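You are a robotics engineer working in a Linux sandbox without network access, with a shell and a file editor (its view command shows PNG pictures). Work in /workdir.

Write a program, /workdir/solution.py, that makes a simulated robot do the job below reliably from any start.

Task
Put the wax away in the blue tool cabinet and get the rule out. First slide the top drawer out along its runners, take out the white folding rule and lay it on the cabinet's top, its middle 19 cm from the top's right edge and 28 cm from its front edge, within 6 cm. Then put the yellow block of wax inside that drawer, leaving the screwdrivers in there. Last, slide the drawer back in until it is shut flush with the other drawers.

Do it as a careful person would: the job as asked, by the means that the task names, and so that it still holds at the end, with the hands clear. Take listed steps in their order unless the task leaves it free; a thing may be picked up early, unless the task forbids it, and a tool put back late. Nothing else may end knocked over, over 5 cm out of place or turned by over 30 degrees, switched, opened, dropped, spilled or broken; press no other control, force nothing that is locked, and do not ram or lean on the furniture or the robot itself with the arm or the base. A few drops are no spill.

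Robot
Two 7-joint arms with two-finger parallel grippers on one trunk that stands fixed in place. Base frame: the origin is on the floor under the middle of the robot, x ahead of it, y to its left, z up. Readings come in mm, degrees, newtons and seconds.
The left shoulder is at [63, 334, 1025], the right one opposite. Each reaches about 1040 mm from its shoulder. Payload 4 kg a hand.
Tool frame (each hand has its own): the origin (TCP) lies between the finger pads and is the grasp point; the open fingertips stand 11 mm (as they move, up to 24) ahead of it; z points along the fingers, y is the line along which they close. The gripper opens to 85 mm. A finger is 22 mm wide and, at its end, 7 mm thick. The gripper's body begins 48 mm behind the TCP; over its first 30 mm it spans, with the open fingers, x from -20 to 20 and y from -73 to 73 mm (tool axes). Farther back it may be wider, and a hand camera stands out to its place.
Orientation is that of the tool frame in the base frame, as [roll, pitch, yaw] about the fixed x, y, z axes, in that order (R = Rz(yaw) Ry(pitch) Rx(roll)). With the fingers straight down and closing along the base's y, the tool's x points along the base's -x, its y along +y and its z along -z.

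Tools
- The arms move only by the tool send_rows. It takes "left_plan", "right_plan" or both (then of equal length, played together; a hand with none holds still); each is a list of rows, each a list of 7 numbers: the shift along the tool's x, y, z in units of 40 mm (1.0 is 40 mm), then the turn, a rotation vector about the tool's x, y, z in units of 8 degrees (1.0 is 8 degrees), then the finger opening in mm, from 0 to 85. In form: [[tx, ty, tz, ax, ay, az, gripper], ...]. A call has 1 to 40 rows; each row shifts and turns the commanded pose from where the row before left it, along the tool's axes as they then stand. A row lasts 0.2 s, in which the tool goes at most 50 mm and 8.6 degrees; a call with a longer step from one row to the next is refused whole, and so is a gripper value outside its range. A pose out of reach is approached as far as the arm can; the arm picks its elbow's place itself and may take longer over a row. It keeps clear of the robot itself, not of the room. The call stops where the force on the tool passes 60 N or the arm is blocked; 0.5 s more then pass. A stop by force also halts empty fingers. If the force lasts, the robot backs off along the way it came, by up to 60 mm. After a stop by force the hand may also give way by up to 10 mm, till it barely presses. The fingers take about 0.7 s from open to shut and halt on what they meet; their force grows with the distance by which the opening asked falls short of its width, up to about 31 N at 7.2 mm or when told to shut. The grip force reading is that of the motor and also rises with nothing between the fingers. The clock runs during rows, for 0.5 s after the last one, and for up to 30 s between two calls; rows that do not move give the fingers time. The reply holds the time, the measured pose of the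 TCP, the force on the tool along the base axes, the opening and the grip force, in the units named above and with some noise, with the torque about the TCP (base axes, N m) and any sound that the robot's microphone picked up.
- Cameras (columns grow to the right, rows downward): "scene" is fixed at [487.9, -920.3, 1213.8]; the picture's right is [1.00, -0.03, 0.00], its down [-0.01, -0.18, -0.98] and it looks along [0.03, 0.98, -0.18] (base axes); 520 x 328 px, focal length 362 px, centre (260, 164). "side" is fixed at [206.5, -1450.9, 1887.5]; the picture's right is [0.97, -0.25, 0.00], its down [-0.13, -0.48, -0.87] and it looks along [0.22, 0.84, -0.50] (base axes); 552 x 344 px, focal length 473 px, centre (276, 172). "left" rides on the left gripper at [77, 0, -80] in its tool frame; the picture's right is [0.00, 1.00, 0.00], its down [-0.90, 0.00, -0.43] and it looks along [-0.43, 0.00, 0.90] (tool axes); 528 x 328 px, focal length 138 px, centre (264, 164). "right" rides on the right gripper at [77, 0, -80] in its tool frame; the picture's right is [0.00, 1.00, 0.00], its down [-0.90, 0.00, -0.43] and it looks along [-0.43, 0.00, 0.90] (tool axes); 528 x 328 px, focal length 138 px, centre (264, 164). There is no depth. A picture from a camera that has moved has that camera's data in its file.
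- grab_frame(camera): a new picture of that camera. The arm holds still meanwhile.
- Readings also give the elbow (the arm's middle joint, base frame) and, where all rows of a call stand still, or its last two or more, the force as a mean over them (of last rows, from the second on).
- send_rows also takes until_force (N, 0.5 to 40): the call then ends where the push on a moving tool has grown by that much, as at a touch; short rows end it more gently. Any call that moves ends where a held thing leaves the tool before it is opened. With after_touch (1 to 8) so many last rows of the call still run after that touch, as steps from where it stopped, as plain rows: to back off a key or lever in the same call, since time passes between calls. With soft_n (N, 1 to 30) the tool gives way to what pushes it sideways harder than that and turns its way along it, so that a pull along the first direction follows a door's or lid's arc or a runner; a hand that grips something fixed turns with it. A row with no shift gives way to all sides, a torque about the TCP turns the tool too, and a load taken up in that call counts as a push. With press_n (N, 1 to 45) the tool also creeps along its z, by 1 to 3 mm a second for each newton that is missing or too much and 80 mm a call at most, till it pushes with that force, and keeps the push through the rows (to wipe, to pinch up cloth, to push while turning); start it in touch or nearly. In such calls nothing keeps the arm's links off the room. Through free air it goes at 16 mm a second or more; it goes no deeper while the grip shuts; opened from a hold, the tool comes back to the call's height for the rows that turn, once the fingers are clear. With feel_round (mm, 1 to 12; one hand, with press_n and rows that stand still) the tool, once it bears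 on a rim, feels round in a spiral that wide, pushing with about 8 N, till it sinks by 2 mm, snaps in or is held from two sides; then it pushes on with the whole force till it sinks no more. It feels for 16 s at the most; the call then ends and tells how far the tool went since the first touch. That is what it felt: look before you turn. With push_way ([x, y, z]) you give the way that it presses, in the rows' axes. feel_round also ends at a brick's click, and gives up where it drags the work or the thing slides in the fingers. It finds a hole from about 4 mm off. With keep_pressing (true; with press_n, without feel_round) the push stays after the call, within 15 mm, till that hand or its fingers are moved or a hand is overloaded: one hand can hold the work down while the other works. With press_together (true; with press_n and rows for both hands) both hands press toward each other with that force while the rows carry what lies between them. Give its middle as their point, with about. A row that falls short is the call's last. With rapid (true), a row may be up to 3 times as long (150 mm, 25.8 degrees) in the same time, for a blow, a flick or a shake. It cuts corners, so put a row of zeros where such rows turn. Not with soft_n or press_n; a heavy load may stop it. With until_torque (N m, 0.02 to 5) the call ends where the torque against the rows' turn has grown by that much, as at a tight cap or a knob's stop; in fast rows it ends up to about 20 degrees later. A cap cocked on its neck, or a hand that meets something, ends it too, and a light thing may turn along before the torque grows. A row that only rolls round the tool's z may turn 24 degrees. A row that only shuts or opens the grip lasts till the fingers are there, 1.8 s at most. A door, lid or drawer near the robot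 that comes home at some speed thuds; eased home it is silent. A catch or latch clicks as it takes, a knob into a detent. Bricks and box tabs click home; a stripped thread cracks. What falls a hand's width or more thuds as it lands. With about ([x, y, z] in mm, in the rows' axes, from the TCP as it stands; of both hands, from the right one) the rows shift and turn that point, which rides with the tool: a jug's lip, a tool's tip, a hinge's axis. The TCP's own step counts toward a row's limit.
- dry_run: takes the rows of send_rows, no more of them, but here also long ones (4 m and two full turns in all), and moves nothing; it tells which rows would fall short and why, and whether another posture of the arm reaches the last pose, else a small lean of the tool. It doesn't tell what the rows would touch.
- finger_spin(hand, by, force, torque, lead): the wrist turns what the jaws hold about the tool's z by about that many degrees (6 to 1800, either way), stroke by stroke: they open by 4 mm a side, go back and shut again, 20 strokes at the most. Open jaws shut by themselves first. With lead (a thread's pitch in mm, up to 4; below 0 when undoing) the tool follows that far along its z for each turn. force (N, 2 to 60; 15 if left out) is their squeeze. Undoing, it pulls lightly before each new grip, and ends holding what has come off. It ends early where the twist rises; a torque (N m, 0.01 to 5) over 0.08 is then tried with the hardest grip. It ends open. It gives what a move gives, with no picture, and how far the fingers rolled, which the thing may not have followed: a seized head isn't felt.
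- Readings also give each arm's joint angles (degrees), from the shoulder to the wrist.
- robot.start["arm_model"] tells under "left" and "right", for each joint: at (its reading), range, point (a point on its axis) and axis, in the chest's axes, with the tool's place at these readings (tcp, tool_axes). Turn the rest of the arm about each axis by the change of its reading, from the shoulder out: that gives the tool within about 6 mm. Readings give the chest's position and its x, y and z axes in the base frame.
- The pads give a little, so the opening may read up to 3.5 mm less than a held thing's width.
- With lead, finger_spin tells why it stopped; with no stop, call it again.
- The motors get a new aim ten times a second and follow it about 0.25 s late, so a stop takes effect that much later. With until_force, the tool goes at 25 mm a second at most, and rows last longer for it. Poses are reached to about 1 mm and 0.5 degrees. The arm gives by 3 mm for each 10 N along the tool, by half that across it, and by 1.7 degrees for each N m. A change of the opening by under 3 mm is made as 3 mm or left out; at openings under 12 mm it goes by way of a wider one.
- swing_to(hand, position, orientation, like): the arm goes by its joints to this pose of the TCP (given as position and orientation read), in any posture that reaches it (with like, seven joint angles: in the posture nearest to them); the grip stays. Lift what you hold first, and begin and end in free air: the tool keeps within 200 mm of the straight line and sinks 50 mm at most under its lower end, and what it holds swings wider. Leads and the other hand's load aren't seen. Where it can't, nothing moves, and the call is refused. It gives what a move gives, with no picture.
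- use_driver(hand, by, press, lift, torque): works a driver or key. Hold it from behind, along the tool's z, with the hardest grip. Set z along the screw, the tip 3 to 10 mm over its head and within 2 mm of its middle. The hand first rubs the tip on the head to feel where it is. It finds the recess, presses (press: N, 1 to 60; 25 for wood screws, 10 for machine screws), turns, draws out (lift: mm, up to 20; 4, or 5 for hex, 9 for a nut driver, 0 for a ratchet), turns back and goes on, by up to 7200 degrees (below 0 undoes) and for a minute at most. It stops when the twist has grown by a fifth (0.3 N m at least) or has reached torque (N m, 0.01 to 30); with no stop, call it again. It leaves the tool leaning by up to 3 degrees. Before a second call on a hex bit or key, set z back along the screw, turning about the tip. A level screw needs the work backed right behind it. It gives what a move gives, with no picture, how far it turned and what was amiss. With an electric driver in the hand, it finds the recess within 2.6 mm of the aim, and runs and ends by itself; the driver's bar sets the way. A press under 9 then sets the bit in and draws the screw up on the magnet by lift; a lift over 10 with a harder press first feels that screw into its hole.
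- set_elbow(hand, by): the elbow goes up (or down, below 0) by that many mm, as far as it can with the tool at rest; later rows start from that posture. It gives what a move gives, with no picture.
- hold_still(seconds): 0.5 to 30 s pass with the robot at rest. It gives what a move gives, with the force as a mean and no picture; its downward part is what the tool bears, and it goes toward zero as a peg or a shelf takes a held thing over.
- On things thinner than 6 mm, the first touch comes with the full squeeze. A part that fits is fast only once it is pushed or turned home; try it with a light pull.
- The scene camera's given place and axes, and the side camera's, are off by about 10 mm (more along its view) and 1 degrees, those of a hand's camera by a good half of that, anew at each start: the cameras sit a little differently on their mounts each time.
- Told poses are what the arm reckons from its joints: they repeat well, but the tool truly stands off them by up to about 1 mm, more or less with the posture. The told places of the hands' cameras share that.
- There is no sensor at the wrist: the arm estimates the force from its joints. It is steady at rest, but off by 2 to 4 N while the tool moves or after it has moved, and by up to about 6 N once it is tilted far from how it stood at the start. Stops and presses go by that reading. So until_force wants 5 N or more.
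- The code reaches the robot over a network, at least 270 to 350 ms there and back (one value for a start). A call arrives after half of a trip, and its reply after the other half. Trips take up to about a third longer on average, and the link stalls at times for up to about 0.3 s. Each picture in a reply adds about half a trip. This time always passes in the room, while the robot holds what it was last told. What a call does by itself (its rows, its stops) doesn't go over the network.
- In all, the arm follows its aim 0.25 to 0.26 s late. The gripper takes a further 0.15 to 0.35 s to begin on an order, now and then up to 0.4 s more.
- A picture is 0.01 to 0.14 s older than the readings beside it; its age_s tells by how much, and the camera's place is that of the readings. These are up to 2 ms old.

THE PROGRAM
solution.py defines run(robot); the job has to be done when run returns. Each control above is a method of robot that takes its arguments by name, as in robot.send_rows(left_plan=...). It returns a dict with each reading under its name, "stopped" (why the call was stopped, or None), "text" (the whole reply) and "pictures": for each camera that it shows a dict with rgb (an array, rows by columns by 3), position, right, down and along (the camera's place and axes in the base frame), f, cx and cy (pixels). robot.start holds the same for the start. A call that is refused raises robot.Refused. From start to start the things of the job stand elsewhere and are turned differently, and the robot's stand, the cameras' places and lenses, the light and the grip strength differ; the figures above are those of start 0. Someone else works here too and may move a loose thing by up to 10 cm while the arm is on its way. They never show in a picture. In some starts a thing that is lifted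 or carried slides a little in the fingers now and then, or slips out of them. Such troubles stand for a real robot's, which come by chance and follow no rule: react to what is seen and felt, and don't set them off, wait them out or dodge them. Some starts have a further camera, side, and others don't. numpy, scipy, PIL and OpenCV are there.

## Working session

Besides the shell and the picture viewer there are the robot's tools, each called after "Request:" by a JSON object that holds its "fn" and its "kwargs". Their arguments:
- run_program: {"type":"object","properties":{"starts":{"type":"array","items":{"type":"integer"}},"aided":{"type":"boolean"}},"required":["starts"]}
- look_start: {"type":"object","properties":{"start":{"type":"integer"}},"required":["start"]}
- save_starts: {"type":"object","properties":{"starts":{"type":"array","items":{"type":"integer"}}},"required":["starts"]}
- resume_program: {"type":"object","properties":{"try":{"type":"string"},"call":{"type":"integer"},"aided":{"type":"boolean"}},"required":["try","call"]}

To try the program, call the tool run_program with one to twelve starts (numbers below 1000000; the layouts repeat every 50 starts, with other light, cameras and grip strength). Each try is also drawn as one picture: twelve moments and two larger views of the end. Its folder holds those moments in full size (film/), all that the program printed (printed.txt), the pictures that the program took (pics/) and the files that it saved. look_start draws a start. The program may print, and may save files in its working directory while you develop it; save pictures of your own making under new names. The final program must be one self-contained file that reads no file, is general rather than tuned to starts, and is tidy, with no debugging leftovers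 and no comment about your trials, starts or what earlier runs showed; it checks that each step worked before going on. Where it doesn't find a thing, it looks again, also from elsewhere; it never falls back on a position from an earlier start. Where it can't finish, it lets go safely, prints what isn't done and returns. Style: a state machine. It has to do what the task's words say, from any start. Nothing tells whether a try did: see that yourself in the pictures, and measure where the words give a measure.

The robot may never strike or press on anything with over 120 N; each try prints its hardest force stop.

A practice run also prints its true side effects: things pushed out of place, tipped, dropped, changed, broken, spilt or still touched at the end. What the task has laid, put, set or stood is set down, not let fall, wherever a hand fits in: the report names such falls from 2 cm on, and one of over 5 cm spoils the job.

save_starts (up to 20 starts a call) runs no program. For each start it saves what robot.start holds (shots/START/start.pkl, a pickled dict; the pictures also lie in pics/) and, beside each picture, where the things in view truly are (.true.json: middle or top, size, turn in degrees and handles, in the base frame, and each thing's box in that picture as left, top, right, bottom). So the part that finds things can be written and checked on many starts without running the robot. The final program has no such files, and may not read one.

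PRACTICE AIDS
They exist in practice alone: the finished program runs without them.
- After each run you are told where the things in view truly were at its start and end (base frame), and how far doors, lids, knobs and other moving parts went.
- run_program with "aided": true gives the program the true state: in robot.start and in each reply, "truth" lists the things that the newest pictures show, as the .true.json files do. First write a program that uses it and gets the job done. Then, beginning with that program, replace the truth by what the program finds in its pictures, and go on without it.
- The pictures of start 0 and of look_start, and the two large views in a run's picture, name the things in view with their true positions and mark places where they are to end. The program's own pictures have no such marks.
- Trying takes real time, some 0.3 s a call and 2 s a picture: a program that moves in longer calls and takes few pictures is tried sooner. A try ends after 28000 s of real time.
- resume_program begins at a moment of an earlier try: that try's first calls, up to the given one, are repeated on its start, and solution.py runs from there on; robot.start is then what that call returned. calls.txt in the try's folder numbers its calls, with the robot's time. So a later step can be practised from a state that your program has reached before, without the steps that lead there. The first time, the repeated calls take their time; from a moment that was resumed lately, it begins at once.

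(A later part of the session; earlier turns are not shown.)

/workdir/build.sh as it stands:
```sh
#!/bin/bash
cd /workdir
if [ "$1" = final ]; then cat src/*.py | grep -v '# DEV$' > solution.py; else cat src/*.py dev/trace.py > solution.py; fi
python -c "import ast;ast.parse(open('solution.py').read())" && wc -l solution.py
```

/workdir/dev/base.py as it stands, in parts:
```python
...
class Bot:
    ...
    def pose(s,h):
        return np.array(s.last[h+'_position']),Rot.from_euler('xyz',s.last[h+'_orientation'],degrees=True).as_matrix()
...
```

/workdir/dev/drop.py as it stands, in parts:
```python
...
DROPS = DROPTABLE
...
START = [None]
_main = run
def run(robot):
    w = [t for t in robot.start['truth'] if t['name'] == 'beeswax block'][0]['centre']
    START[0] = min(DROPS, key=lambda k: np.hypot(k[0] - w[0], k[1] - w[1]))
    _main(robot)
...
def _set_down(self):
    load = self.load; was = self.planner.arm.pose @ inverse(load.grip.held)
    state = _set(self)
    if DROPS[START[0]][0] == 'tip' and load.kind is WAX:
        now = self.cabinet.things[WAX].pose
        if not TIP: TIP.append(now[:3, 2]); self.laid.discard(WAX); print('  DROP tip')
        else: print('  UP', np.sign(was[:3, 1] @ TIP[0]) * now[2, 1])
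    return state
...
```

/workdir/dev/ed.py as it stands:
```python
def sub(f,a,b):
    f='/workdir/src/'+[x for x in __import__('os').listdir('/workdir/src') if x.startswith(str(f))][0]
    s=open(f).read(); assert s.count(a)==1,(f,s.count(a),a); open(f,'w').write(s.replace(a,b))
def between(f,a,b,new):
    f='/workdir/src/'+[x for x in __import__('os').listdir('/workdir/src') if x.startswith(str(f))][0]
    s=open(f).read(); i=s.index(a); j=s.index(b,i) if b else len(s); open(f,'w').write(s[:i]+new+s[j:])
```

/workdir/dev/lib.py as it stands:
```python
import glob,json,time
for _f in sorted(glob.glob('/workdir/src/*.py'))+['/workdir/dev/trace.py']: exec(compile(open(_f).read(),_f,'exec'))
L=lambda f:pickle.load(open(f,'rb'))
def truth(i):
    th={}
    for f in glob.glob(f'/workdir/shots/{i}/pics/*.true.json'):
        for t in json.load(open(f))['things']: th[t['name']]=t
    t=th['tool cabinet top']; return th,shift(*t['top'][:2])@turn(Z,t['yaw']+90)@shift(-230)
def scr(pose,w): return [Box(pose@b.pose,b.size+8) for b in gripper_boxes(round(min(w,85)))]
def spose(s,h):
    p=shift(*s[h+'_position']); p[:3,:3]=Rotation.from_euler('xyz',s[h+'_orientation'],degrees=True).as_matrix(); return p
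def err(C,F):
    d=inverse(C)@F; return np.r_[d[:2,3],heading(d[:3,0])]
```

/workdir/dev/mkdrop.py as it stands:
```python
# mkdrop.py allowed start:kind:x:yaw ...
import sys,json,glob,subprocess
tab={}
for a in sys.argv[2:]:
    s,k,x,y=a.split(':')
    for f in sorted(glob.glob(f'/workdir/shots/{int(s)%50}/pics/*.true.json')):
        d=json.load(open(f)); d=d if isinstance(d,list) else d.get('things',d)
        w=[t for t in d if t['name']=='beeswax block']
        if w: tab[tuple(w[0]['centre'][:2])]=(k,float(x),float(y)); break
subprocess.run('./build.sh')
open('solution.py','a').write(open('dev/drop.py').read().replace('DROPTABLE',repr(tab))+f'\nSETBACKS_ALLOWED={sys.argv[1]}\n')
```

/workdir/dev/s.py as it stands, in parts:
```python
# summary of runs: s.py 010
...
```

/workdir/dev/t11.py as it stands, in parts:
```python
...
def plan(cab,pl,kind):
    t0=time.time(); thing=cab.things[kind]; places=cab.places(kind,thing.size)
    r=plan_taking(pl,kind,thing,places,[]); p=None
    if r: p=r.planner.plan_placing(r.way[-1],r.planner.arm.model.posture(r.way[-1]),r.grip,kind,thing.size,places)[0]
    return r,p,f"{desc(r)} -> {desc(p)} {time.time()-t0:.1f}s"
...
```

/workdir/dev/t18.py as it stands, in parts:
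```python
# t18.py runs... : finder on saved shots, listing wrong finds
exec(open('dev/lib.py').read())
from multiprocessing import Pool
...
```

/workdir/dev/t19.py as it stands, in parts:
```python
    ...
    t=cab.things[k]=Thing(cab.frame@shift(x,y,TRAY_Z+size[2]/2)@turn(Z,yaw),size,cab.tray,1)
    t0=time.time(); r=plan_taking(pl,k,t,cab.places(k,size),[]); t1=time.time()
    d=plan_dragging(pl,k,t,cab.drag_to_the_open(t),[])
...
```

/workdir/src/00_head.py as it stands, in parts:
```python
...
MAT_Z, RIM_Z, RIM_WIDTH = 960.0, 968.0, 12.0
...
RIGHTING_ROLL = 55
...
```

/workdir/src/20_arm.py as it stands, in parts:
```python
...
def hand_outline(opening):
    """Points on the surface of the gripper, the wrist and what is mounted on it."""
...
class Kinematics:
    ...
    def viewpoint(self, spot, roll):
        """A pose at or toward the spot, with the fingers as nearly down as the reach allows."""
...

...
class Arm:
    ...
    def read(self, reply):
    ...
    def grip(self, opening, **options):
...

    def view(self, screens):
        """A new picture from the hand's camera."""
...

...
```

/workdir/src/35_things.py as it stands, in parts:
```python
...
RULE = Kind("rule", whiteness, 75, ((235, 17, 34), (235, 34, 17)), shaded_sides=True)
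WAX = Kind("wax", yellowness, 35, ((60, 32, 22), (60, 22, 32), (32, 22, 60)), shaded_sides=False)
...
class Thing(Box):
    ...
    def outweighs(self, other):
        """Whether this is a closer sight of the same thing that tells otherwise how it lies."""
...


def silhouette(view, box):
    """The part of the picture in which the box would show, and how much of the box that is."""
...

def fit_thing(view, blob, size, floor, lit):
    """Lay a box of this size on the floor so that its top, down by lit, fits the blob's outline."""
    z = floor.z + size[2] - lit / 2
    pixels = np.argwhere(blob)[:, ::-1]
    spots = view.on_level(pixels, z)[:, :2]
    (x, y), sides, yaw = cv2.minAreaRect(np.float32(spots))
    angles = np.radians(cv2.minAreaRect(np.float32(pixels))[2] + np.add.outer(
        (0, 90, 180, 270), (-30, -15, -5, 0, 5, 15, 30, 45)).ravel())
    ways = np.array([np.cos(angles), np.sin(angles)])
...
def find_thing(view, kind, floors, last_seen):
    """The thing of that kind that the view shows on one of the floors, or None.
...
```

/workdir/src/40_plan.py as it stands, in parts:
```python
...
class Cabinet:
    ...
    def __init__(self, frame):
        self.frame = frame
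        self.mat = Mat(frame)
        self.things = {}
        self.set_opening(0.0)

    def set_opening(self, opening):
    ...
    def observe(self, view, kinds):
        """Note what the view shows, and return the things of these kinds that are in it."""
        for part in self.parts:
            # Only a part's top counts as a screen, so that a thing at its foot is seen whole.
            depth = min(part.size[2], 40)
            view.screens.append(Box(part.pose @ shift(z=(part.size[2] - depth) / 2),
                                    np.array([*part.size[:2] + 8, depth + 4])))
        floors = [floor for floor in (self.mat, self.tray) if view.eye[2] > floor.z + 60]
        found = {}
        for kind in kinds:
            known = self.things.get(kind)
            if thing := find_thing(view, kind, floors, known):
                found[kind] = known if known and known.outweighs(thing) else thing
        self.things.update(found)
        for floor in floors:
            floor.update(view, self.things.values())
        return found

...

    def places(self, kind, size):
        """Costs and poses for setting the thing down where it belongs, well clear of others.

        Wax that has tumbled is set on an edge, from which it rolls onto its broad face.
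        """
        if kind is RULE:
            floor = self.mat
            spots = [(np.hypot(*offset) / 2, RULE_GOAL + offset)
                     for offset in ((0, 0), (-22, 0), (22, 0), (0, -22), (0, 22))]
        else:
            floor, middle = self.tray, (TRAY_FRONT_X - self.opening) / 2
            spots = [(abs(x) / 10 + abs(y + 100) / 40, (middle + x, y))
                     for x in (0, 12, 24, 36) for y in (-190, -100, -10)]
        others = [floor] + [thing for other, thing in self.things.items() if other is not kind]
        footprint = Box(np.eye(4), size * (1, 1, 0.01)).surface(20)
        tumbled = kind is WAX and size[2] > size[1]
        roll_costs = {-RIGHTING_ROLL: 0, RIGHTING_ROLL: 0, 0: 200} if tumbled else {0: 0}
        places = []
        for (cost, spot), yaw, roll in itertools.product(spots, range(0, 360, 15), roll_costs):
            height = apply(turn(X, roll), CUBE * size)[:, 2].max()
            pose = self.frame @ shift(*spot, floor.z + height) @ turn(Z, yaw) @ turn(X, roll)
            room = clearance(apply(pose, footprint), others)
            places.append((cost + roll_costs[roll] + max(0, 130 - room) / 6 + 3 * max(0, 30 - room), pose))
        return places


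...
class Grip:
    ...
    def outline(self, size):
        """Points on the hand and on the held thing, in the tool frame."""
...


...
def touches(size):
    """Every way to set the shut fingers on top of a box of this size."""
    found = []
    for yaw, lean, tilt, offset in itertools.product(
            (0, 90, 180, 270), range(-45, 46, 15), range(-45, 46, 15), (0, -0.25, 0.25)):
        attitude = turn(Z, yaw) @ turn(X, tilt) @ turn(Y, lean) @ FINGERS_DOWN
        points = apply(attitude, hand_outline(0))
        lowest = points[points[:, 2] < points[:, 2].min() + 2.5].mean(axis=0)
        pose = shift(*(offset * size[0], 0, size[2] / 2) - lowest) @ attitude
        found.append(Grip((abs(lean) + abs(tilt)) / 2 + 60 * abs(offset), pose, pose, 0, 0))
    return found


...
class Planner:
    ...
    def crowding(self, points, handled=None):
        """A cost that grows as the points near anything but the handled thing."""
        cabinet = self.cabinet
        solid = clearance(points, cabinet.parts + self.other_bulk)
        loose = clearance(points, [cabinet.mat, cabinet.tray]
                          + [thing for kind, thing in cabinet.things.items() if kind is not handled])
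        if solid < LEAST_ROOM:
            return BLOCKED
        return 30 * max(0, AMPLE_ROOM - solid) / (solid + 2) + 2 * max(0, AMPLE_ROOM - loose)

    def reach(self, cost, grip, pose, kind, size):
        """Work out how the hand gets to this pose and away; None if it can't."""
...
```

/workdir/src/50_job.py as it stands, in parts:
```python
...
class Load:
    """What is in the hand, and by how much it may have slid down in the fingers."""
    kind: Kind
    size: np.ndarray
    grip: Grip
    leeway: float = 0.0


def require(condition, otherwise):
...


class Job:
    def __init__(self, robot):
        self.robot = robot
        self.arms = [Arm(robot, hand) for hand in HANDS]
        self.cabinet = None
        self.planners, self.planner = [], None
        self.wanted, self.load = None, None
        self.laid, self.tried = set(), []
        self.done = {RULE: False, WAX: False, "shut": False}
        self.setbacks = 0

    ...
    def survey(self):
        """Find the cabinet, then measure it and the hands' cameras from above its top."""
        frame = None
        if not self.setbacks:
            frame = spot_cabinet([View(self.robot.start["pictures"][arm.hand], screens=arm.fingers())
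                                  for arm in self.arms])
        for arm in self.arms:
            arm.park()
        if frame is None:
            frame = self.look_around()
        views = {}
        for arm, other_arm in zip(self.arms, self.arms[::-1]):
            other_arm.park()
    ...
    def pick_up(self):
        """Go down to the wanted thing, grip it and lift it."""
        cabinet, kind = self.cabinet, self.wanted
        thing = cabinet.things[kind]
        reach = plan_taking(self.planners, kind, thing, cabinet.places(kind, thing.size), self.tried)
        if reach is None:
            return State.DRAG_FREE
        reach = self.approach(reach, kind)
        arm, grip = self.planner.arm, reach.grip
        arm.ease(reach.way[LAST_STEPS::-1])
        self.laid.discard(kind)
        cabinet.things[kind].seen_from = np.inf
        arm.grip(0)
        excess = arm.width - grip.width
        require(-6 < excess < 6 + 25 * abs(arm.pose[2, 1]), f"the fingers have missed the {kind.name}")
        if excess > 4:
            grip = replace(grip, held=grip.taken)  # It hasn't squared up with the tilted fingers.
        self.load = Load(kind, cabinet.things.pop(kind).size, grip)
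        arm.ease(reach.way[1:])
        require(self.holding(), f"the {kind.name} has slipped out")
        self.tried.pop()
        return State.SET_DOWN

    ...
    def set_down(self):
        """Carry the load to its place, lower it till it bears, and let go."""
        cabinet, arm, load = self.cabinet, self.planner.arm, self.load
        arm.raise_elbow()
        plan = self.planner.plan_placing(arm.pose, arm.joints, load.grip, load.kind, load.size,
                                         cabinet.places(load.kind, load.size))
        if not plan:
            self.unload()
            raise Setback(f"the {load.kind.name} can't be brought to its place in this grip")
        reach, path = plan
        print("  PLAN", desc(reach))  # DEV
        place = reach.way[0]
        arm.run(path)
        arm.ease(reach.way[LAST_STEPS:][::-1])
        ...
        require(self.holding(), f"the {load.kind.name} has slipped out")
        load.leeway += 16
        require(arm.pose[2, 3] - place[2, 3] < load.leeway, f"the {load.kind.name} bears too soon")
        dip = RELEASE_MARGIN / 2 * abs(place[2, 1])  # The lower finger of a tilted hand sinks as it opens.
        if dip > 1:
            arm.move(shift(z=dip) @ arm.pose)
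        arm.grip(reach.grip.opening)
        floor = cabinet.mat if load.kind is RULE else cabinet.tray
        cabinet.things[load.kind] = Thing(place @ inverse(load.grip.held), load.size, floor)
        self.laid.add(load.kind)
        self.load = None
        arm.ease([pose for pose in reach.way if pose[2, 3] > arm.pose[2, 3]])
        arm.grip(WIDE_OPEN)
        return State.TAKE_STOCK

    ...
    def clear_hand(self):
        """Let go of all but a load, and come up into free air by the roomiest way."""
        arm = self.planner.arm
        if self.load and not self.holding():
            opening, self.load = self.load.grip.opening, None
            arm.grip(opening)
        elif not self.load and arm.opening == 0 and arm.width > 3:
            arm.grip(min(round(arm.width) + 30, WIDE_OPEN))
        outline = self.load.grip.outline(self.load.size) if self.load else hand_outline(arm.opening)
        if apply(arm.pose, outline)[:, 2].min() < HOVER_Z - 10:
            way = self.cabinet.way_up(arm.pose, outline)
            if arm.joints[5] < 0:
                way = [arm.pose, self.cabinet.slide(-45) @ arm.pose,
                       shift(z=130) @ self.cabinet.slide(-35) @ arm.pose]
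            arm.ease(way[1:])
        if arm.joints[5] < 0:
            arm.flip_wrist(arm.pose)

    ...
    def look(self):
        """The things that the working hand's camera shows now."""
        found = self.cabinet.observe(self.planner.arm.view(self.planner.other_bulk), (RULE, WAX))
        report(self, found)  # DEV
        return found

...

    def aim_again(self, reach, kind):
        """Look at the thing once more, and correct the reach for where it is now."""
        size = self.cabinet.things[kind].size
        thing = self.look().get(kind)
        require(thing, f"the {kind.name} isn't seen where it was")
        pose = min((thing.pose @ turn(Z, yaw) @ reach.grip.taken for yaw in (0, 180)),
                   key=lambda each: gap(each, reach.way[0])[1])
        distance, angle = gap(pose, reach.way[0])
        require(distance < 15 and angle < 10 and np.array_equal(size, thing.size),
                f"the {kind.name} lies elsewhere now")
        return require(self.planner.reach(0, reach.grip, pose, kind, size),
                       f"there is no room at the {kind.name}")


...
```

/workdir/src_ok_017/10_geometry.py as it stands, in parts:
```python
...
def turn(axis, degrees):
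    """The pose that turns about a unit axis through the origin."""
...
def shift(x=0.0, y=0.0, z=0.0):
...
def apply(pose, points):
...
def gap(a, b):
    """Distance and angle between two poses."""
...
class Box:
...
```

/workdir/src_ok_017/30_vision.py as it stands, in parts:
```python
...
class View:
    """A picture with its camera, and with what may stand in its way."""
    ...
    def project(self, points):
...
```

```bash
cd /workdir && python dev/dbg.py rule runs/021_start5/shot_11_* runs/021_start5/shot_12_* runs/021_start5/shot_13_* ; cp view/z.png view/y.png; python dev/s.py 021_start51 v | grep -A12 'DROP' | cut -c1-200; ls runs/021_start51/pics | tail -12
```

```text
runs/021_start5/shot_11_left.pkl False [(0.66, [331.0, -241.0, 977.0], (235, 17, 34), 34), (0.66, [331.0, -241.0, 977.0], (235, 17, 34), 2), (0.65, [331.0, -242.0, 977.0], (235, 17, 34), 34)]
runs/021_start5/shot_12_left.pkl True [(0.89, [325.0, -234.0, 977.0], (235, 17, 34), 2), (0.87, [325.0, -234.0, 977.0], (235, 17, 34), 2), (0.87, [325.0, -234.0, 977.0], (235, 17, 34), 2)]
runs/021_start5/shot_13_left.pkl False [(0.39, [361.0, -293.0, 977.0], (235, 17, 34), 34), (0.36, [361.0, -293.0, 977.0], (235, 17, 34), 2), (0.27, [336.0, -243.0, 977.0], (235, 17, 34), 34)]
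 DROP tip
 SEEN #14 wax [-139 -106 815] yaw 135 m0.88 [60 22 32] err [-2 -1 0] 0 clutter 344 210
 PLAN l c12/g12 o85 r444 l(-20,-2) roll-85 aside0
 SEEN #15 wax [-138 -107 815] yaw 135 m0.88 [60 22 32] err [-1 -2 0] 0 clutter 344 208
 SEEN #16 wax [-138 -108 815] yaw 136 m0.88 [60 22 32] err [-2 -3 0] 1 clutter 344 208
 PLAN l c2/g12 o73 r439 l(33,12) roll-69 aside0
 291.0 l touch_down<set_down 341,-7,827 F 0,1,4 w 60.0 stopped in row 16 (left hand): the force on the tool changed by as much as was asked
 UP -0.8191520442889918
 SEEN #17 wax [-146 -105 810] yaw 150 m0.96 err [-0 -2 0] 0 clutter 344 208
 SEEN #18 rule [ 281 -152 977] yaw 60 m0.98 err [ 1 -1 0] -0 wax [-153 -107 810] yaw 154 m0.97 err [-8 -3 0] 4 clutter 357 208
 343.0 l shut_drawer 442,38,925 F -2,0,1 w 0.0 heard: click stopped in row 18 (left hand): the force on the tool changed by as much as was asked
 SHUT -2.1005984638126733
 OPENING 1.0 0.0
098_left.json
098_left.png
101_left.json
101_left.png
104_left.json
104_left.png
117_left.json
117_left.png
119_left.json
119_left.png
130_left.json
130_left.png
```

View /workdir/view/y.png

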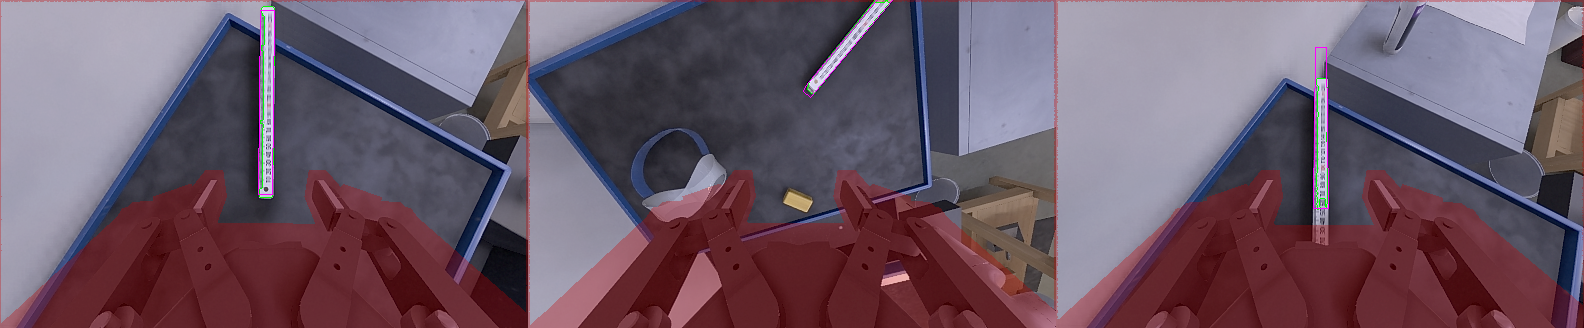

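```bash
cd /workdir && grep -h 'rim fit' runs/021*/printed.txt | tr -s ' '; python - <<'E'
exec(open('dev/lib.py').read())
ims=[]
for s in (51,57,64,53):
    fs=sorted(glob.glob(f'runs/021_start{s}/shot_*.pkl')); row=[]
    c=[]
    for f in fs:
        r=L(f); t=r['TRUTH'].get('beeswax block')
        if 'frame' not in r: continue
        pic=list(r['pictures'].values())[0]; v=View(pic,r['mount']); d=np.linalg.norm(v.eye-t['centre']); u=v.project(np.array(t['centre']))
        if d<340 and 40<u[0]<490 and 30<u[1]<290:
            h=max(int(138*50/d),16); im=cv2.getRectSubPix(pic['rgb'],(2*h,2*h),tuple(map(float,u)))
            im=cv2.resize(im[...,::-1],(200,200),interpolation=cv2.INTER_CUBIC); cv2.putText(im,f'{s} '+f.split('shot_')[1][:2],(3,14),0,.5,(255,255,255)); row.append(im)
    row=row[-7:]
    while len(row)<7: row.append(row[0]*0)
    ims.append(np.hstack(row))
cv2.imwrite('view/z.png',np.vstack(ims))
E
```

```text
 rim fit [ 16.5 -2. 0.3 -2.8 9.8 -11.4 -0.2 0.3 -0.1 -3.4 -7.1 -7. -0.2 -0.4 0.7] 657 0.5461802574943135
 rim fit [16.3 7.1 0.1 -3.6 -3.4 -2.2 0. 0.3 -0.7 4. 1.5 -3.5 -0.4 -0.4 0.1] 677 0.7017604994149451
 rim fit [ 7.1 8.2 0. -3.1 -0.3 4. 0. 0.1 -0.1 5.7 -3.2 2.1 -0.7 0.6 0.1] 697 0.5598444697152445
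 rim fit [ 8. 9.4 -0.1 -7.1 -7.9 -2.8 -0.3 0.4 0.2 0.4 1.9 -10. -0.4 0. -0.3] 693 0.7019190259783272
 rim fit [ 6.7 8.8 -0.1 -3.6 3.4 11.5 0.3 -0.1 0. 3.3 -0.9 -4.9 -0.3 -0.1 -0.1] 650 0.5602778259951151
 rim fit [-0.1 -1.4 0.2 -3.6 -4.9 -3.4 -1.1 -0.2 -0.3 2.2 -2.9 0.6 0.4 -0. 0. ] 719 0.564569964071211
 rim fit [ 7.9 -2.3 0.1 -1.1 2.7 2.3 0.3 0.1 -0.2 -2.1 -4.7 2.9 -0.4 -0.4 0.4] 670 0.6258063815934349
 rim fit [ 7.9 -2.5 0.1 4.1 3.6 -0.2 0.2 -0.3 0.3 -3. -3.5 -0.8 -0.5 0.1 0.3] 662 0.5886131273622368
```

View /workdir/view/z.png

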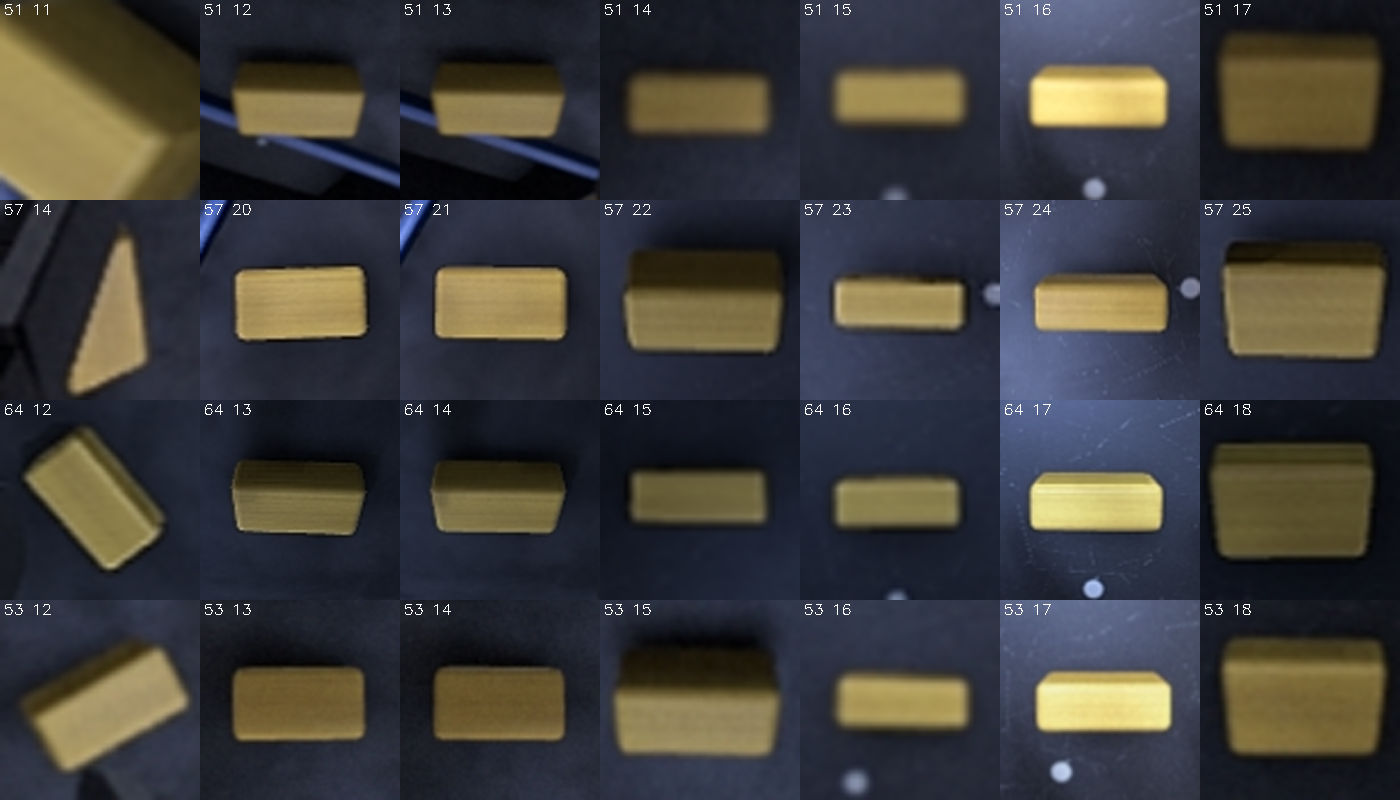

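```bash
cd /workdir && python - <<'E'
exec(open('dev/ed.py').read())
sub(35,'''def fit_thing(''','''def still_shows(view, kind, thing):
    """Whether the kind's colour still stands out just where the thing's top was seen."""
    colour, top = kind.colour(view), thing.pose @ shift(z=thing.size[2] / 2)
    (inside, share), (wider, _) = [silhouette(view, Box(top, np.r_[thing.size[:2] + border, 1]))
                                   for border in (0, 60)]
    return share > 0.3 and inside.sum() > 200 and np.percentile(colour[inside], 30) > max(
        kind.faintest, 1.5 * np.percentile(colour[wider], 30))


def fit_thing(''')
sub(40,'''            if thing := find_thing(view, kind, floors, known):
                found[kind] = known if known and known.outweighs(thing) else thing
''','''            if thing := find_thing(view, kind, floors, known):
                found[kind] = known if known and known.outweighs(thing) else thing
            elif known and still_shows(view, kind, known):
                found[kind] = known
''')
sub(40,'''        tumbled = kind is WAX and size[2] > size[1]
        roll_costs = {-RIGHTING_ROLL: 0, RIGHTING_ROLL: 0, 0: 200} if tumbled else {0: 0}
''','''        roll_costs = {0: 0}
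        if kind is WAX and size[2] > size[1]:
            back = np.copysign(RIGHTING_ROLL, (thing.middle - self.last_fall) @ thing.pose[:3, 1])
            roll_costs = {back: 0, -back: 60, 0: 200}
''')
sub(40,'''    def places(self, kind, size):''','''    def places(self, kind, thing):''')
sub(40,'''        Wax that has tumbled is set on an edge, from which it rolls onto its broad face.
        """
''','''        Wax that has tumbled is set on an edge, from which it rolls back onto its broad face.
        """
        size = thing.size
''')
sub(40,'''        self.things = {}
''','''        self.things = {}
        self.last_fall = self.mat.area.middle
''')
sub(50,"cabinet.places(kind, thing.size)","cabinet.places(kind, thing)")
sub(50,"cabinet.places(load.kind, load.size)","cabinet.places(load.kind, load.thing)")
sub(50,"    size: np.ndarray\n","    thing: Thing\n")
sub(50,"cabinet.things.pop(kind).size","cabinet.things.pop(kind)")
sub(50,"load.grip, load.kind, load.size,","load.grip, load.kind, load.thing.size,")
sub(50,"load.size, floor)","load.thing.size, floor)")
sub(50,'''        outline = self.load.grip.outline(self.load.size) if self.load else hand_outline(arm.opening)
''','''        outline = self.load.grip.outline(self.load.thing.size) if self.load else hand_outline(arm.opening)
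''')
sub(50,'''            opening, self.load = self.load.grip.opening, None
''','''            opening, self.load = self.load.grip.opening, None
            self.cabinet.last_fall = arm.pose[:3, 3]
''')
E
sed -i 's/cab.places(kind,thing.size)/cab.places(kind,thing)/' dev/t11.py; sed -i 's/cab.places(k,size)/cab.places(k,t)/' dev/t19.py; grep -n 'load\.size' src/*; ./build.sh; grep -n -B3 -A8 'RECOVER: the left' runs/021_start5/printed.txt | cut -c1-330
```

```text
1649 solution.py
67-STATE RECOVER
68-    163.4 l pause<recover 471,-30,1039 o 179,-24,-179 F 2,2,0 w 16.7 q 31,54,-11,28,-7,118,138
69-    164.9 l _drop_run<ease 472,-30,1051 o -180,-23,-179 F 2,0,-1 w 16.7 q 30,53,-15,28,-4,118,136 left hand out of reach, approached as far as the arm can: row 3 (row 3: joint 6 at its end (1 is at the shoulder); short by 5.0 mm and 1.0 degrees)
70:RECOVER: the left arm fell short
71-STATE RECOVER
72-    166.2 l pause<recover 472,-30,1051 o -180,-23,-179 F 2,0,0 w 16.7 q 30,53,-15,28,-4,118,136
73-STATE SET_DOWN
74-  PLAN l c7/g3 o30 r756 l(-19,-24) roll-38 aside0
75-    172.4 l _drop_run<set_down 764,56,1038 o 180,-30,-60 F 1,0,-2 w 17.3 q 12,51,-3,36,-20,72,49
76-    174.1 l _drop_run<ease 764,54,1027 o 180,-30,-60 F 0,0,-1 w 17.3 q 13,51,1,38,-24,71,51
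77-    176.7 l touch_down<set_down 766,55,1015 o -180,-30,-59 F 1,0,1 w 16.7 q 13,51,0,41,-24,68,52 stopped in row 9 (left hand): the force on the tool changed by as much as was asked; the commanded pose now lies on the row's line, as far along as the tool got
78-SET_DOWN: the rule bears too soon
```

```bash
cd /workdir && python - <<'E'
exec(open('dev/ed.py').read())
between(50,'''        size = self.cabinet.things[kind].size
        thing = self.look()''','''

def run(robot)''','''        before = self.cabinet.things[kind]
        thing = require(self.look().get(kind), f"the {kind.name} isn't seen where it was")
        if gap(thing.pose, before.pose)[1] > 90:
            thing.pose = thing.pose @ turn(Z, 180)
        pose = thing.pose @ reach.grip.taken
        distance, angle = gap(pose, reach.way[0])
        require(distance < 15 and angle < 10 and np.array_equal(before.size, thing.size),
                f"the {kind.name} lies elsewhere now")
        return require(self.planner.reach(0, reach.grip, pose, kind, thing.size),
                       f"there is no room at the {kind.name}")
''')
s=open('dev/drop.py').read()
s=s.replace("self.laid.discard(WAX);","self.laid.discard(WAX); self.cabinet.last_fall = now[:3, 3] - 15 * now[:3, 2];")
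s+='''_survey = Job.survey
def _survey2(self):
    if DROPS[START[0]][0] == 'around' and not self.setbacks: self.setbacks = 1
    return _survey(self)
Job.survey = _survey2
'''
open('dev/drop.py','w').write(s)
E
python dev/mkdrop.py 20 4:around:0:0 27:around:0:0 16:around:0:0 22:around:0:0 1:tip:0:0 14:tip:0:0 25:rule:45:10 23:rule:-50:80 24:wax:-15:0
```

```text
1649 solution.py
```

Request:
{"fn": "run_program", "kwargs": {"starts": [254,177,116,72,101,114,75,73,74], "aided": true}}

```text
start 254: the program ran to its end; ended at 519 s after 142 calls; force stops 0; side effects: none; picture: runs/022_start254/film.png
truly, at the start (base frame, mm): top tool cabinet drawer middle [537.0, -324.0, 841.0], slid to 0.0 (shut 0.0, open 375.0); tool cabinet top top [614.0, -402.0, 960.0], turned -135.0 degrees; beeswax block middle [497.0, -313.0, 971.0], turned 124.0 degrees; safety goggles middle [761.0, -228.0, 997.0], turned -120.0 degrees
truly, at the end (base frame, mm): top tool cabinet drawer middle [537.0, -324.0, 841.0], slid to -0.0 (shut 0.0, open 375.0); folding rule middle [544.0, -543.0, 977.0], turned -45.0 degrees; tool cabinet top top [614.0, -402.0, 960.0], turned -135.0 degrees; beeswax block middle [517.0, -320.0, 810.0], turned 75.0 degrees
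truly, parts that move: top tool cabinet drawer slides from 0 (shut) to 375 (open) mm: 0 at the start, 0 to 160 on the way, -0 at the end; second tool cabinet drawer slides from 0 (shut) to 375 (open) mm: 0 at the start, 0 to 0 on the way, 0 at the end; third tool cabinet drawer slides from 0 (shut) to 375 (open) mm: 0 at the start, 0 to 0 on the way, 0 at the end

start 177: the program ran to its end; ended at 325 s after 103 calls; force stops 0; side effects: none; picture: runs/022_start177/film.png
truly, at the start (base frame, mm): top tool cabinet drawer middle [607.0, -324.0, 841.0], slid to 0.0 (shut 0.0, open 375.0); tool cabinet top top [685.0, -402.0, 960.0], turned -135.0 degrees; beeswax block middle [753.0, -443.0, 971.0], turned 30.0 degrees; safety goggles middle [818.0, -241.0, 997.0], turned -120.0 degrees
truly, at the end (base frame, mm): top tool cabinet drawer middle [607.0, -324.0, 841.0], slid to -0.0 (shut 0.0, open 375.0); folding rule middle [616.0, -549.0, 977.0], turned 120.0 degrees; tool cabinet top top [685.0, -402.0, 960.0], turned -135.0 degrees; beeswax block middle [633.0, -368.0, 810.0], turned 75.0 degrees
truly, parts that move: top tool cabinet drawer slides from 0 (shut) to 375 (open) mm: 0 at the start, 0 to 314.7 on the way, -0 at the end; second tool cabinet drawer slides from 0 (shut) to 375 (open) mm: 0 at the start, 0 to 0 on the way, 0 at the end; third tool cabinet drawer slides from 0 (shut) to 375 (open) mm: 0 at the start, 0 to 0 on the way, 0 at the end

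start 116: the program ran to its end; ended at 329 s after 100 calls; force stops 0; side effects: none; picture: runs/022_start116/film.png
truly, at the start (base frame, mm): top tool cabinet drawer middle [659.0, 100.0, 841.0], slid to 0.0 (shut 0.0, open 375.0); tool cabinet top top [768.0, 100.0, 960.0], turned -90.0 degrees; beeswax block middle [660.0, 49.0, 971.0], turned 77.0 degrees; safety goggles middle [749.0, 308.0, 997.0], turned -75.0 degrees
truly, at the end (base frame, mm): top tool cabinet drawer middle [659.0, 100.0, 841.0], slid to -0.0 (shut 0.0, open 375.0); folding rule middle [819.0, -54.0, 977.0], turned 150.0 degrees; tool cabinet top top [768.0, 100.0, 960.0], turned -90.0 degrees; beeswax block middle [707.0, -2.0, 810.0], turned 104.0 degrees
truly, parts that move: top tool cabinet drawer slides from 0 (shut) to 375 (open) mm: 0 at the start, 0 to 313.6 on the way, -0 at the end; second tool cabinet drawer slides from 0 (shut) to 375 (open) mm: 0 at the start, 0 to 0 on the way, 0 at the end; third tool cabinet drawer slides from 0 (shut) to 375 (open) mm: 0 at the start, 0 to 0 on the way, 0 at the end

start 72: the program ran to its end; ended at 385 s after 131 calls; force stops 0; side effects: none; picture: runs/022_start72/film.png
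truly, at the start (base frame, mm): top tool cabinet drawer middle [709.0, 150.0, 841.0], slid to 0.0 (shut 0.0, open 375.0); tool cabinet top top [818.0, 150.0, 960.0], turned -90.0 degrees; beeswax block middle [647.0, -7.0, 971.0], turned 177.0 degrees; safety goggles middle [799.0, 373.0, 997.0], turned -75.0 degrees
truly, at the end (base frame, mm): top tool cabinet drawer middle [709.0, 150.0, 841.0], slid to -0.0 (shut 0.0, open 375.0); folding rule middle [869.0, -2.0, 977.0], turned -30.0 degrees; tool cabinet top top [818.0, 150.0, 960.0], turned -90.0 degrees; beeswax block middle [760.0, 50.0, 810.0], turned -165.0 degrees
truly, parts that move: top tool cabinet drawer slides from 0 (shut) to 375 (open) mm: 0 at the start, 0 to 315.6 on the way, -0 at the end; second tool cabinet drawer slides from 0 (shut) to 375 (open) mm: 0 at the start, 0 to 0 on the way, 0 at the end; third tool cabinet drawer slides from 0 (shut) to 375 (open) mm: 0 at the start, 0 to 0 on the way, 0 at the end

start 101: the program ran to its end; ended at 503 s after 136 calls; force stops 0; side effects: wax tipped; picture: runs/022_start101/film.png
truly, at the start (base frame, mm): top tool cabinet drawer middle [609.0, 100.0, 841.0], slid to 0.0 (shut 0.0, open 375.0); tool cabinet top top [718.0, 100.0, 960.0], turned -90.0 degrees; beeswax block middle [524.0, 28.0, 971.0], turned -63.0 degrees; safety goggles middle [597.0, 200.0, 997.0], turned -75.0 degrees
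truly, at the end (base frame, mm): top tool cabinet drawer middle [609.0, 100.0, 841.0], slid to -0.0 (shut 0.0, open 375.0); folding rule middle [768.0, -52.0, 977.0], turned 61.0 degrees; tool cabinet top top [718.0, 100.0, 960.0], turned -90.0 degrees; beeswax block middle [655.0, -9.0, 810.0], turned -29.0 degrees; safety goggles middle [597.0, 200.0, 997.0], turned -75.0 degrees
truly, parts that move: top tool cabinet drawer slides from 0 (shut) to 375 (open) mm: 0 at the start, 0 to 314.8 on the way, -0 at the end; second tool cabinet drawer slides from 0 (shut) to 375 (open) mm: 0 at the start, 0 to 0 on the way, 0 at the end; third tool cabinet drawer slides from 0 (shut) to 375 (open) mm: 0 at the start, 0 to 0 on the way, 0 at the end

start 114: the program ran to its end; ended at 456 s after 121 calls; force stops 0; side effects: none; picture: runs/022_start114/film.png
truly, at the start (base frame, mm): top tool cabinet drawer middle [609.0, 150.0, 841.0], slid to 0.0 (shut 0.0, open 375.0); tool cabinet top top [718.0, 150.0, 960.0], turned -90.0 degrees; beeswax block middle [627.0, 166.0, 971.0], turned 15.0 degrees; safety goggles middle [699.0, 317.0, 997.0], turned -75.0 degrees
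truly, at the end (base frame, mm): top tool cabinet drawer middle [609.0, 150.0, 841.0], slid to -0.0 (shut 0.0, open 375.0); folding rule middle [773.0, -1.0, 977.0], turned -180.0 degrees; tool cabinet top top [718.0, 150.0, 960.0], turned -90.0 degrees; beeswax block middle [662.0, 55.0, 810.0], turned -29.0 degrees; safety goggles middle [699.0, 317.0, 997.0], turned -75.0 degrees
truly, parts that move: top tool cabinet drawer slides from 0 (shut) to 375 (open) mm: 0 at the start, 0 to 314.6 on the way, -0 at the end; second tool cabinet drawer slides from 0 (shut) to 375 (open) mm: 0 at the start, 0 to 0 on the way, 0 at the end; third tool cabinet drawer slides from 0 (shut) to 375 (open) mm: 0 at the start, 0 to 0 on the way, 0 at the end

start 75: the program ran to its end; ended at 335 s after 107 calls; force stops 0; side effects: none; picture: runs/022_start75/film.png
truly, at the start (base frame, mm): top tool cabinet drawer middle [609.0, 200.0, 841.0], slid to 0.0 (shut 0.0, open 375.0); tool cabinet top top [718.0, 200.0, 960.0], turned -90.0 degrees; beeswax block middle [550.0, 35.0, 971.0], turned -13.0 degrees; safety goggles middle [607.0, 300.0, 997.0], turned -75.0 degrees
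truly, at the end (base frame, mm): top tool cabinet drawer middle [609.0, 200.0, 841.0], slid to -0.0 (shut 0.0, open 375.0); folding rule middle [770.0, 51.0, 968.0], turned -120.0 degrees; tool cabinet top top [718.0, 200.0, 960.0], turned -90.0 degrees; beeswax block middle [661.0, 96.0, 810.0], turned -15.0 degrees; safety goggles middle [607.0, 300.0, 997.0], turned -75.0 degrees
truly, parts that move: top tool cabinet drawer slides from 0 (shut) to 375 (open) mm: 0 at the start, 0 to 317.6 on the way, -0 at the end; second tool cabinet drawer slides from 0 (shut) to 375 (open) mm: 0 at the start, 0 to 0 on the way, 0 at the end; third tool cabinet drawer slides from 0 (shut) to 375 (open) mm: 0 at the start, 0 to 0 on the way, 0 at the end

start 73: the program ran to its end; ended at 508 s after 113 calls; force stops 0; side effects: folding rule was dropped, not set down; folding rule was let fall 24 cm into its place; picture: runs/022_start73/film.png
truly, at the start (base frame, mm): top tool cabinet drawer middle [709.0, 50.0, 841.0], slid to 0.0 (shut 0.0, open 375.0); tool cabinet top top [818.0, 50.0, 960.0], turned -90.0 degrees; beeswax block middle [664.0, -44.0, 971.0], turned -64.0 degrees
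truly, at the end (base frame, mm): top tool cabinet drawer middle [392.0, 50.0, 841.0], slid to 316.4 (shut 0.0, open 375.0); folding rule middle [643.0, -63.0, 816.0], turned 99.0 degrees; tool cabinet top top [818.0, 50.0, 960.0], turned -90.0 degrees; beeswax block middle [664.0, -44.0, 971.0], turned -64.0 degrees; top tool cabinet drawer inside top [493.0, 50.0, 799.0], turned -90.0 degrees; stubby screwdriver middle [355.0, 239.0, 815.0], turned -65.0 degrees
truly, parts that move: top tool cabinet drawer slides from 0 (shut) to 375 (open) mm: 0 at the start, 0 to 316.4 on the way, 316.4 at the end; second tool cabinet drawer slides from 0 (shut) to 375 (open) mm: 0 at the start, 0 to 0 on the way, 0 at the end; third tool cabinet drawer slides from 0 (shut) to 375 (open) mm: 0 at the start, 0 to 0 on the way, 0 at the end

start 74: the program ran to its end; ended at 593 s after 179 calls; force stops 0; side effects: wax tipped; picture: runs/022_start74/film.png
truly, at the start (base frame, mm): top tool cabinet drawer middle [609.0, 150.0, 841.0], slid to 0.0 (shut 0.0, open 375.0); tool cabinet top top [718.0, 150.0, 960.0], turned -90.0 degrees; beeswax block middle [625.0, 192.0, 971.0], turned 174.0 degrees; safety goggles middle [699.0, 372.0, 997.0], turned -75.0 degrees
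truly, at the end (base frame, mm): top tool cabinet drawer middle [609.0, 150.0, 841.0], slid to -0.0 (shut 0.0, open 375.0); folding rule middle [748.0, -4.0, 968.0], turned 135.0 degrees; tool cabinet top top [718.0, 150.0, 960.0], turned -90.0 degrees; beeswax block middle [661.0, 48.0, 810.0], turned 0.0 degrees; safety goggles middle [699.0, 372.0, 997.0], turned -75.0 degrees; stubby screwdriver middle [572.0, 339.0, 815.0], turned -65.0 degrees
truly, parts that move: top tool cabinet drawer slides from 0 (shut) to 375 (open) mm: 0 at the start, 0 to 317.2 on the way, -0 at the end; second tool cabinet drawer slides from 0 (shut) to 375 (open) mm: 0 at the start, 0 to 0 on the way, 0 at the end; third tool cabinet drawer slides from 0 (shut) to 375 (open) mm: 0 at the start, 0 to 0 on the way, 0 at the end
```

```bash
cd /workdir && ./build.sh; f() { python dev/s.py 022_start$1 $2 | grep -v 'FRAME\|PULLED\|OPENING\|SHUT' | sed 's/ clutter.*//; s/ (.* hand): the force on the tool changed by as much as was asked.*/ FORCE/; s/: stopped in row.*left the tool.*/ SLIP/' | cut -c1-140; }; f 254; f 101 v | tail -22; f 73 v | sed 's/ wax.*//' | sed -n 7,18p; f 74; f 72 | grep -v PLAN
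```

```text
1649 solution.py
== 022_start254
 PLAN r c130/g46 o52 r369 l(-34,20) roll-120 aside-54
 PLAN r c4/g46 o30 r528 l(-40,5) roll-97 aside0
 225.4 r _drop_run<set_down 545,-537,1036 F -1,1,1 w 0.0 stopped in row 18 (right hand): the held thing left the tool
SET_DOWN SLIP
 PLAN r c0/g0 o61 r513 l(0,0) roll-98 aside0
 PLAN r c8/g0 o30 r527 l(-0,0) roll-21 aside0
 278.4 r touch_down<set_down 543,-542,989 F 2,-2,0 w 16.9 stopped in row 16 FORCE
 PLAN r c0/g0 o76 r437 l(0,-0) roll121 aside0
 PLAN r c85/g0 o45 r365 l(-0,-0) roll56 aside-25
 351.5 r _drop_run<ease 386,-191,1036 F 0,-2,0 w 0.0 heard: thud stopped in row 1 (right hand): the held thing left the tool
SET_DOWN SLIP
 PLAN r c171/g30 o52 r355 l(7,10) roll53 aside-5
 PLAN r c87/g30 o45 r365 l(-0,-0) roll56 aside-24
 399.8 r _drop_run<ease 387,-192,1021 F -2,-1,0 w 0.0 heard: thud stopped in row 5 (right hand): the held thing left the tool
SET_DOWN SLIP
 PLAN r c182/g30 o52 r360 l(7,9) roll52 aside-9
 PLAN r c87/g30 o45 r365 l(-0,-0) roll56 aside-24
 458.0 r touch_down<set_down 405,-208,831 F -1,-1,0 w 32.0 stopped in row 19 FORCE
 502.3 r shut_drawer 418,-209,925 F -2,1,0 w 0.0 heard: click stopped in row 19 FORCE
The job is done.
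 SEEN #17 wax [-194 -120 810] yaw 132 m0.80 err [-4 -1 -5] -2
 PLAN r c1/g0 o76 r386 l(-0,-0) roll80 aside0
 SEEN #18 wax [-194 -120 810] yaw 132 m0.80 err [-4 -1 -5] -2
 SEEN #19 wax [-189 -119 815] yaw 134 m0.81 [60 22 32] err [ 0 -0 0] -0
PICK_UP: the wax lies elsewhere now
 SEEN #20 wax [-189 -120 815] yaw 133 m0.84 [60 22 32] err [ 1 -1 0] -1
 PLAN l c16/g12 o85 r427 l(20,3) roll99 aside1
 SEEN #21 wax [-191 -120 815] yaw 133 m0.84 [60 22 32] err [-1 -1 0] -1
 SEEN #22 wax [-190 -120 815] yaw 134 m0.79 [60 22 32] err [-0 -1 0] -0
 362.5 l _drop_run<ease 297,-26,890 F 0,3,-1 w 48.8 stopped in row 11 (left hand): the held thing left the tool
PICK_UP SLIP
 SEEN #23 wax [-188 -121 815] yaw 133 m0.85 [60 22 32] err [-2 -1 0] -1
 PLAN l c12/g12 o85 r427 l(-20,-3) roll-82 aside0
 SEEN #24 wax [-188 -121 815] yaw 133 m0.88 [60 22 32] err [-1 -0 0] -1
 SEEN #25 wax [-188 -121 815] yaw 133 m0.87 [60 22 32] err [-1 -1 0] -1
 PLAN l c2/g12 o73 r439 l(33,12) roll-70 aside0
 434.8 l touch_down<set_down 341,-7,827 F 0,4,1 w 60.1 stopped in row 16 FORCE
 UP -0.8191520442889918
 SEEN #26 wax [-147 -106 810] yaw 150 m0.92 err [-4 -8 -7] -1
 SEEN #27 rule [ 280 -150 977] yaw 60 m0.97 err [-0 -1 0] -1
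 485.7 l shut_drawer 443,36,925 F -1,0,0 w 0.0 heard: click stopped in row 17 FORCE
The job is done.
 149.6 l _drop_run<ease 426,-102,872 F -2,0,1 w 0.0 stopped in row 8 (left hand): the held thing left the tool
PICK_UP SLIP
 SEEN #11 rule [-183 -173 816] yaw 50 m0.97 err [ 0 -1 0] -0
 PLAN r c29/g15 o61 r407 l(-10,28) roll19 aside0
 SEEN #12 rule [-182 -169 816] yaw 50 m0.97 err [1 3 0] -0
 SEEN #13 rule [-183 -170 816] yaw 50 m0.77 err [0 2 0] 0
 PLAN r c43/g15 o30 r812 l(7,-29) roll-166 aside0
 DROP rule -50.0 80.0
 208.0 r grip<_drop_run 535,-93,1070 F 0,0,-4 w 37.3 heard: thud, thud
SET_DOWN: dropped on purpose
 SEEN #14
 SEEN #15
== 022_start74
 PLAN l c9/g3 o61 r327 l(-29,-8) roll-74 aside0
 148.8 l _drop_run<ease 298,106,917 F 1,1,-4 w 0.0 stopped in row 15 (left hand): the held thing left the tool
PICK_UP SLIP
 PLAN l c3/g3 o78 r362 l(28,11) roll112 aside0
 194.5 l _drop_run<ease 316,75,955 F 0,0,-3 w 0.0 stopped in row 21 (left hand): the held thing left the tool
PICK_UP SLIP
 PLAN l c18/g16 o78 r320 l(-30,-2) roll-86 aside14
 233.9 l _drop_run<ease 318,126,865 F 0,1,-4 w 0.0 stopped in row 8 (left hand): the held thing left the tool
PICK_UP SLIP
 PLAN l c17/g10 o78 r320 l(-19,-5) roll104 aside0
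 PLAN l c42/g10 o47 r758 l(-7,-19) roll161 aside0
 291.9 l touch_down<set_down 743,1,995 F 0,0,-1 w 34.0 stopped in row 15 FORCE
 PLAN l c0/g0 o76 r578 l(-0,-0) roll9 aside0
 328.5 l _drop_run<ease 623,193,1015 F 1,0,-3 w 0.0 stopped in row 5 (left hand): the held thing left the tool
PICK_UP SLIP
 PLAN l c2/g2 o76 r575 l(3,-20) roll8 aside0
 PLAN l c3/g2 o45 r399 l(19,-5) roll76 aside0
 DROP wax -15.0 0.0
 362.0 l grip<_drop_run 468,82,1038 F 1,0,-2 w 52.0 heard: thud
SET_DOWN: dropped on purpose
 PLAN r c27/g15 o76 r578 l(-22,-21) roll133 aside-31
 PLAN r c3/g15 o45 r480 l(-30,4) roll82 aside0
 426.3 r _drop_run<set_down 410,77,1039 F 1,-1,1 w 0.0 heard: thud stopped in row 3 (right hand): the held thing left the tool
SET_DOWN SLIP
 PLAN r c3/g3 o76 r550 l(-24,-18) roll-54 aside0
 464.3 r _drop_run<ease 423,82,942 F 0,-1,2 w 0.0 heard: thud stopped in row 19 (right hand): the held thing left the tool
PICK_UP SLIP
 PLAN r c5/g5 o76 r548 l(-8,-6) roll126 aside-1
 PLAN r c0/g5 o45 r471 l(-8,-6) roll127 aside0
 522.1 r touch_down<set_down 341,48,830 F 0,0,3 w 31.9 stopped in row 14 FORCE
 575.1 r shut_drawer 443,87,926 F -1,-1,2 w 0.0 heard: click stopped in row 20 FORCE
The job is done.
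== 022_start72
 184.6 l _drop_run<set_down 816,-15,1067 F -2,1,3 w 0.0 stopped in row 23 (left hand): the held thing left the tool
SET_DOWN SLIP
 216.8 l touch_down<set_down 861,3,989 F -1,0,3 w 16.8 stopped in row 16 FORCE
 318.1 l touch_down<set_down 442,50,828 F -1,-1,2 w 32.0 stopped in row 16 FORCE
 369.4 l shut_drawer 544,60,926 F -2,0,0 w 0.0 heard: click stopped in row 18 FORCE
The job is done.
```

```bash
cd /workdir && python - <<'E'
exec(open('dev/ed.py').read())
sub(40,"range(-45, 46, 15), range(-45, 46, 15), (0, -0.25, 0.25)","range(-45, 46, 15), range(-60, 61, 10), (0, -0.25, 0.25)")
between(50,'''        cabinet = self.cabinet
        x, z = (170''','''    def aim_again''','''        front = -self.cabinet.opening
        if floor.z == MAT_Z:
            stations = [((170, y, 1140), roll) for y, roll in ((-70, 0), (-170, 60), (120, -60))]
        else:  # From over the drawer's front the camera also sees under the top.
            stations = [((front / 2 - 30, -70, 1100), 0), ((front, -150, 1050), 110), ((front, 90, 1050), -110)]
        for planner in sorted(self.planners, key=lambda each: each is not self.planner):
            for spot, roll in stations:
                yield planner, planner.arm.model.viewpoint(apply(self.cabinet.frame, spot), roll)

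''')
sub(50,'''        found = self.cabinet.observe(self.planner.arm.view(self.planner.other_bulk), (RULE, WAX))
''','''        self.view = self.planner.arm.view(self.planner.other_bulk)
        found = self.cabinet.observe(self.view, (RULE, WAX))
''')
sub(50,'''        thing = require(self.look().get(kind), f"the {kind.name} isn't seen where it was")
''','''        thing = self.look().get(kind)
        if thing is None and silhouette(self.view, before)[1] < 0.4:
            return reach  # From here its place is hidden.
        require(thing, f"the {kind.name} isn't seen where it was")
''')
sub(50,"        self.cabinet = None\n","        self.cabinet, self.view = None, None\n")
E
./build.sh; OMP_NUM_THREADS=1 python dev/t19.py 23 r:0:55,-113,99 r:1:55,-113,99 r:1:80,-113,90 r:0:90,-113,90 > /tmp/a.txt & cd /workdir; OMP_NUM_THREADS=1 python dev/t19.py 1 r:0:55,-113,99 r:1:55,-113,99 r:1:80,-113,90 r:0:90,-113,90  r:0:55,-30,90 w:0:60,-50,0; wait; cat /tmp/a.txt
```

```text
1656 solution.py
r:0:55,-113,99 | NONE 7s | NONE 1s
r:1:55,-113,99 | NONE 1s | NONE 2s
r:1:80,-113,90 | NONE 1s | NONE 1s
r:0:90,-113,90 | NONE 6s | NONE 1s
r:0:55,-30,90 | NONE 6s | NONE 1s
w:0:60,-50,0 | NONE 1s | NONE 1s
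r:0:55,-113,99 | NONE 7s | NONE 1s
r:1:55,-113,99 | NONE 1s | NONE 2s
r:1:80,-113,90 | NONE 1s | NONE 1s
r:0:90,-113,90 | NONE 6s | NONE 1s
```

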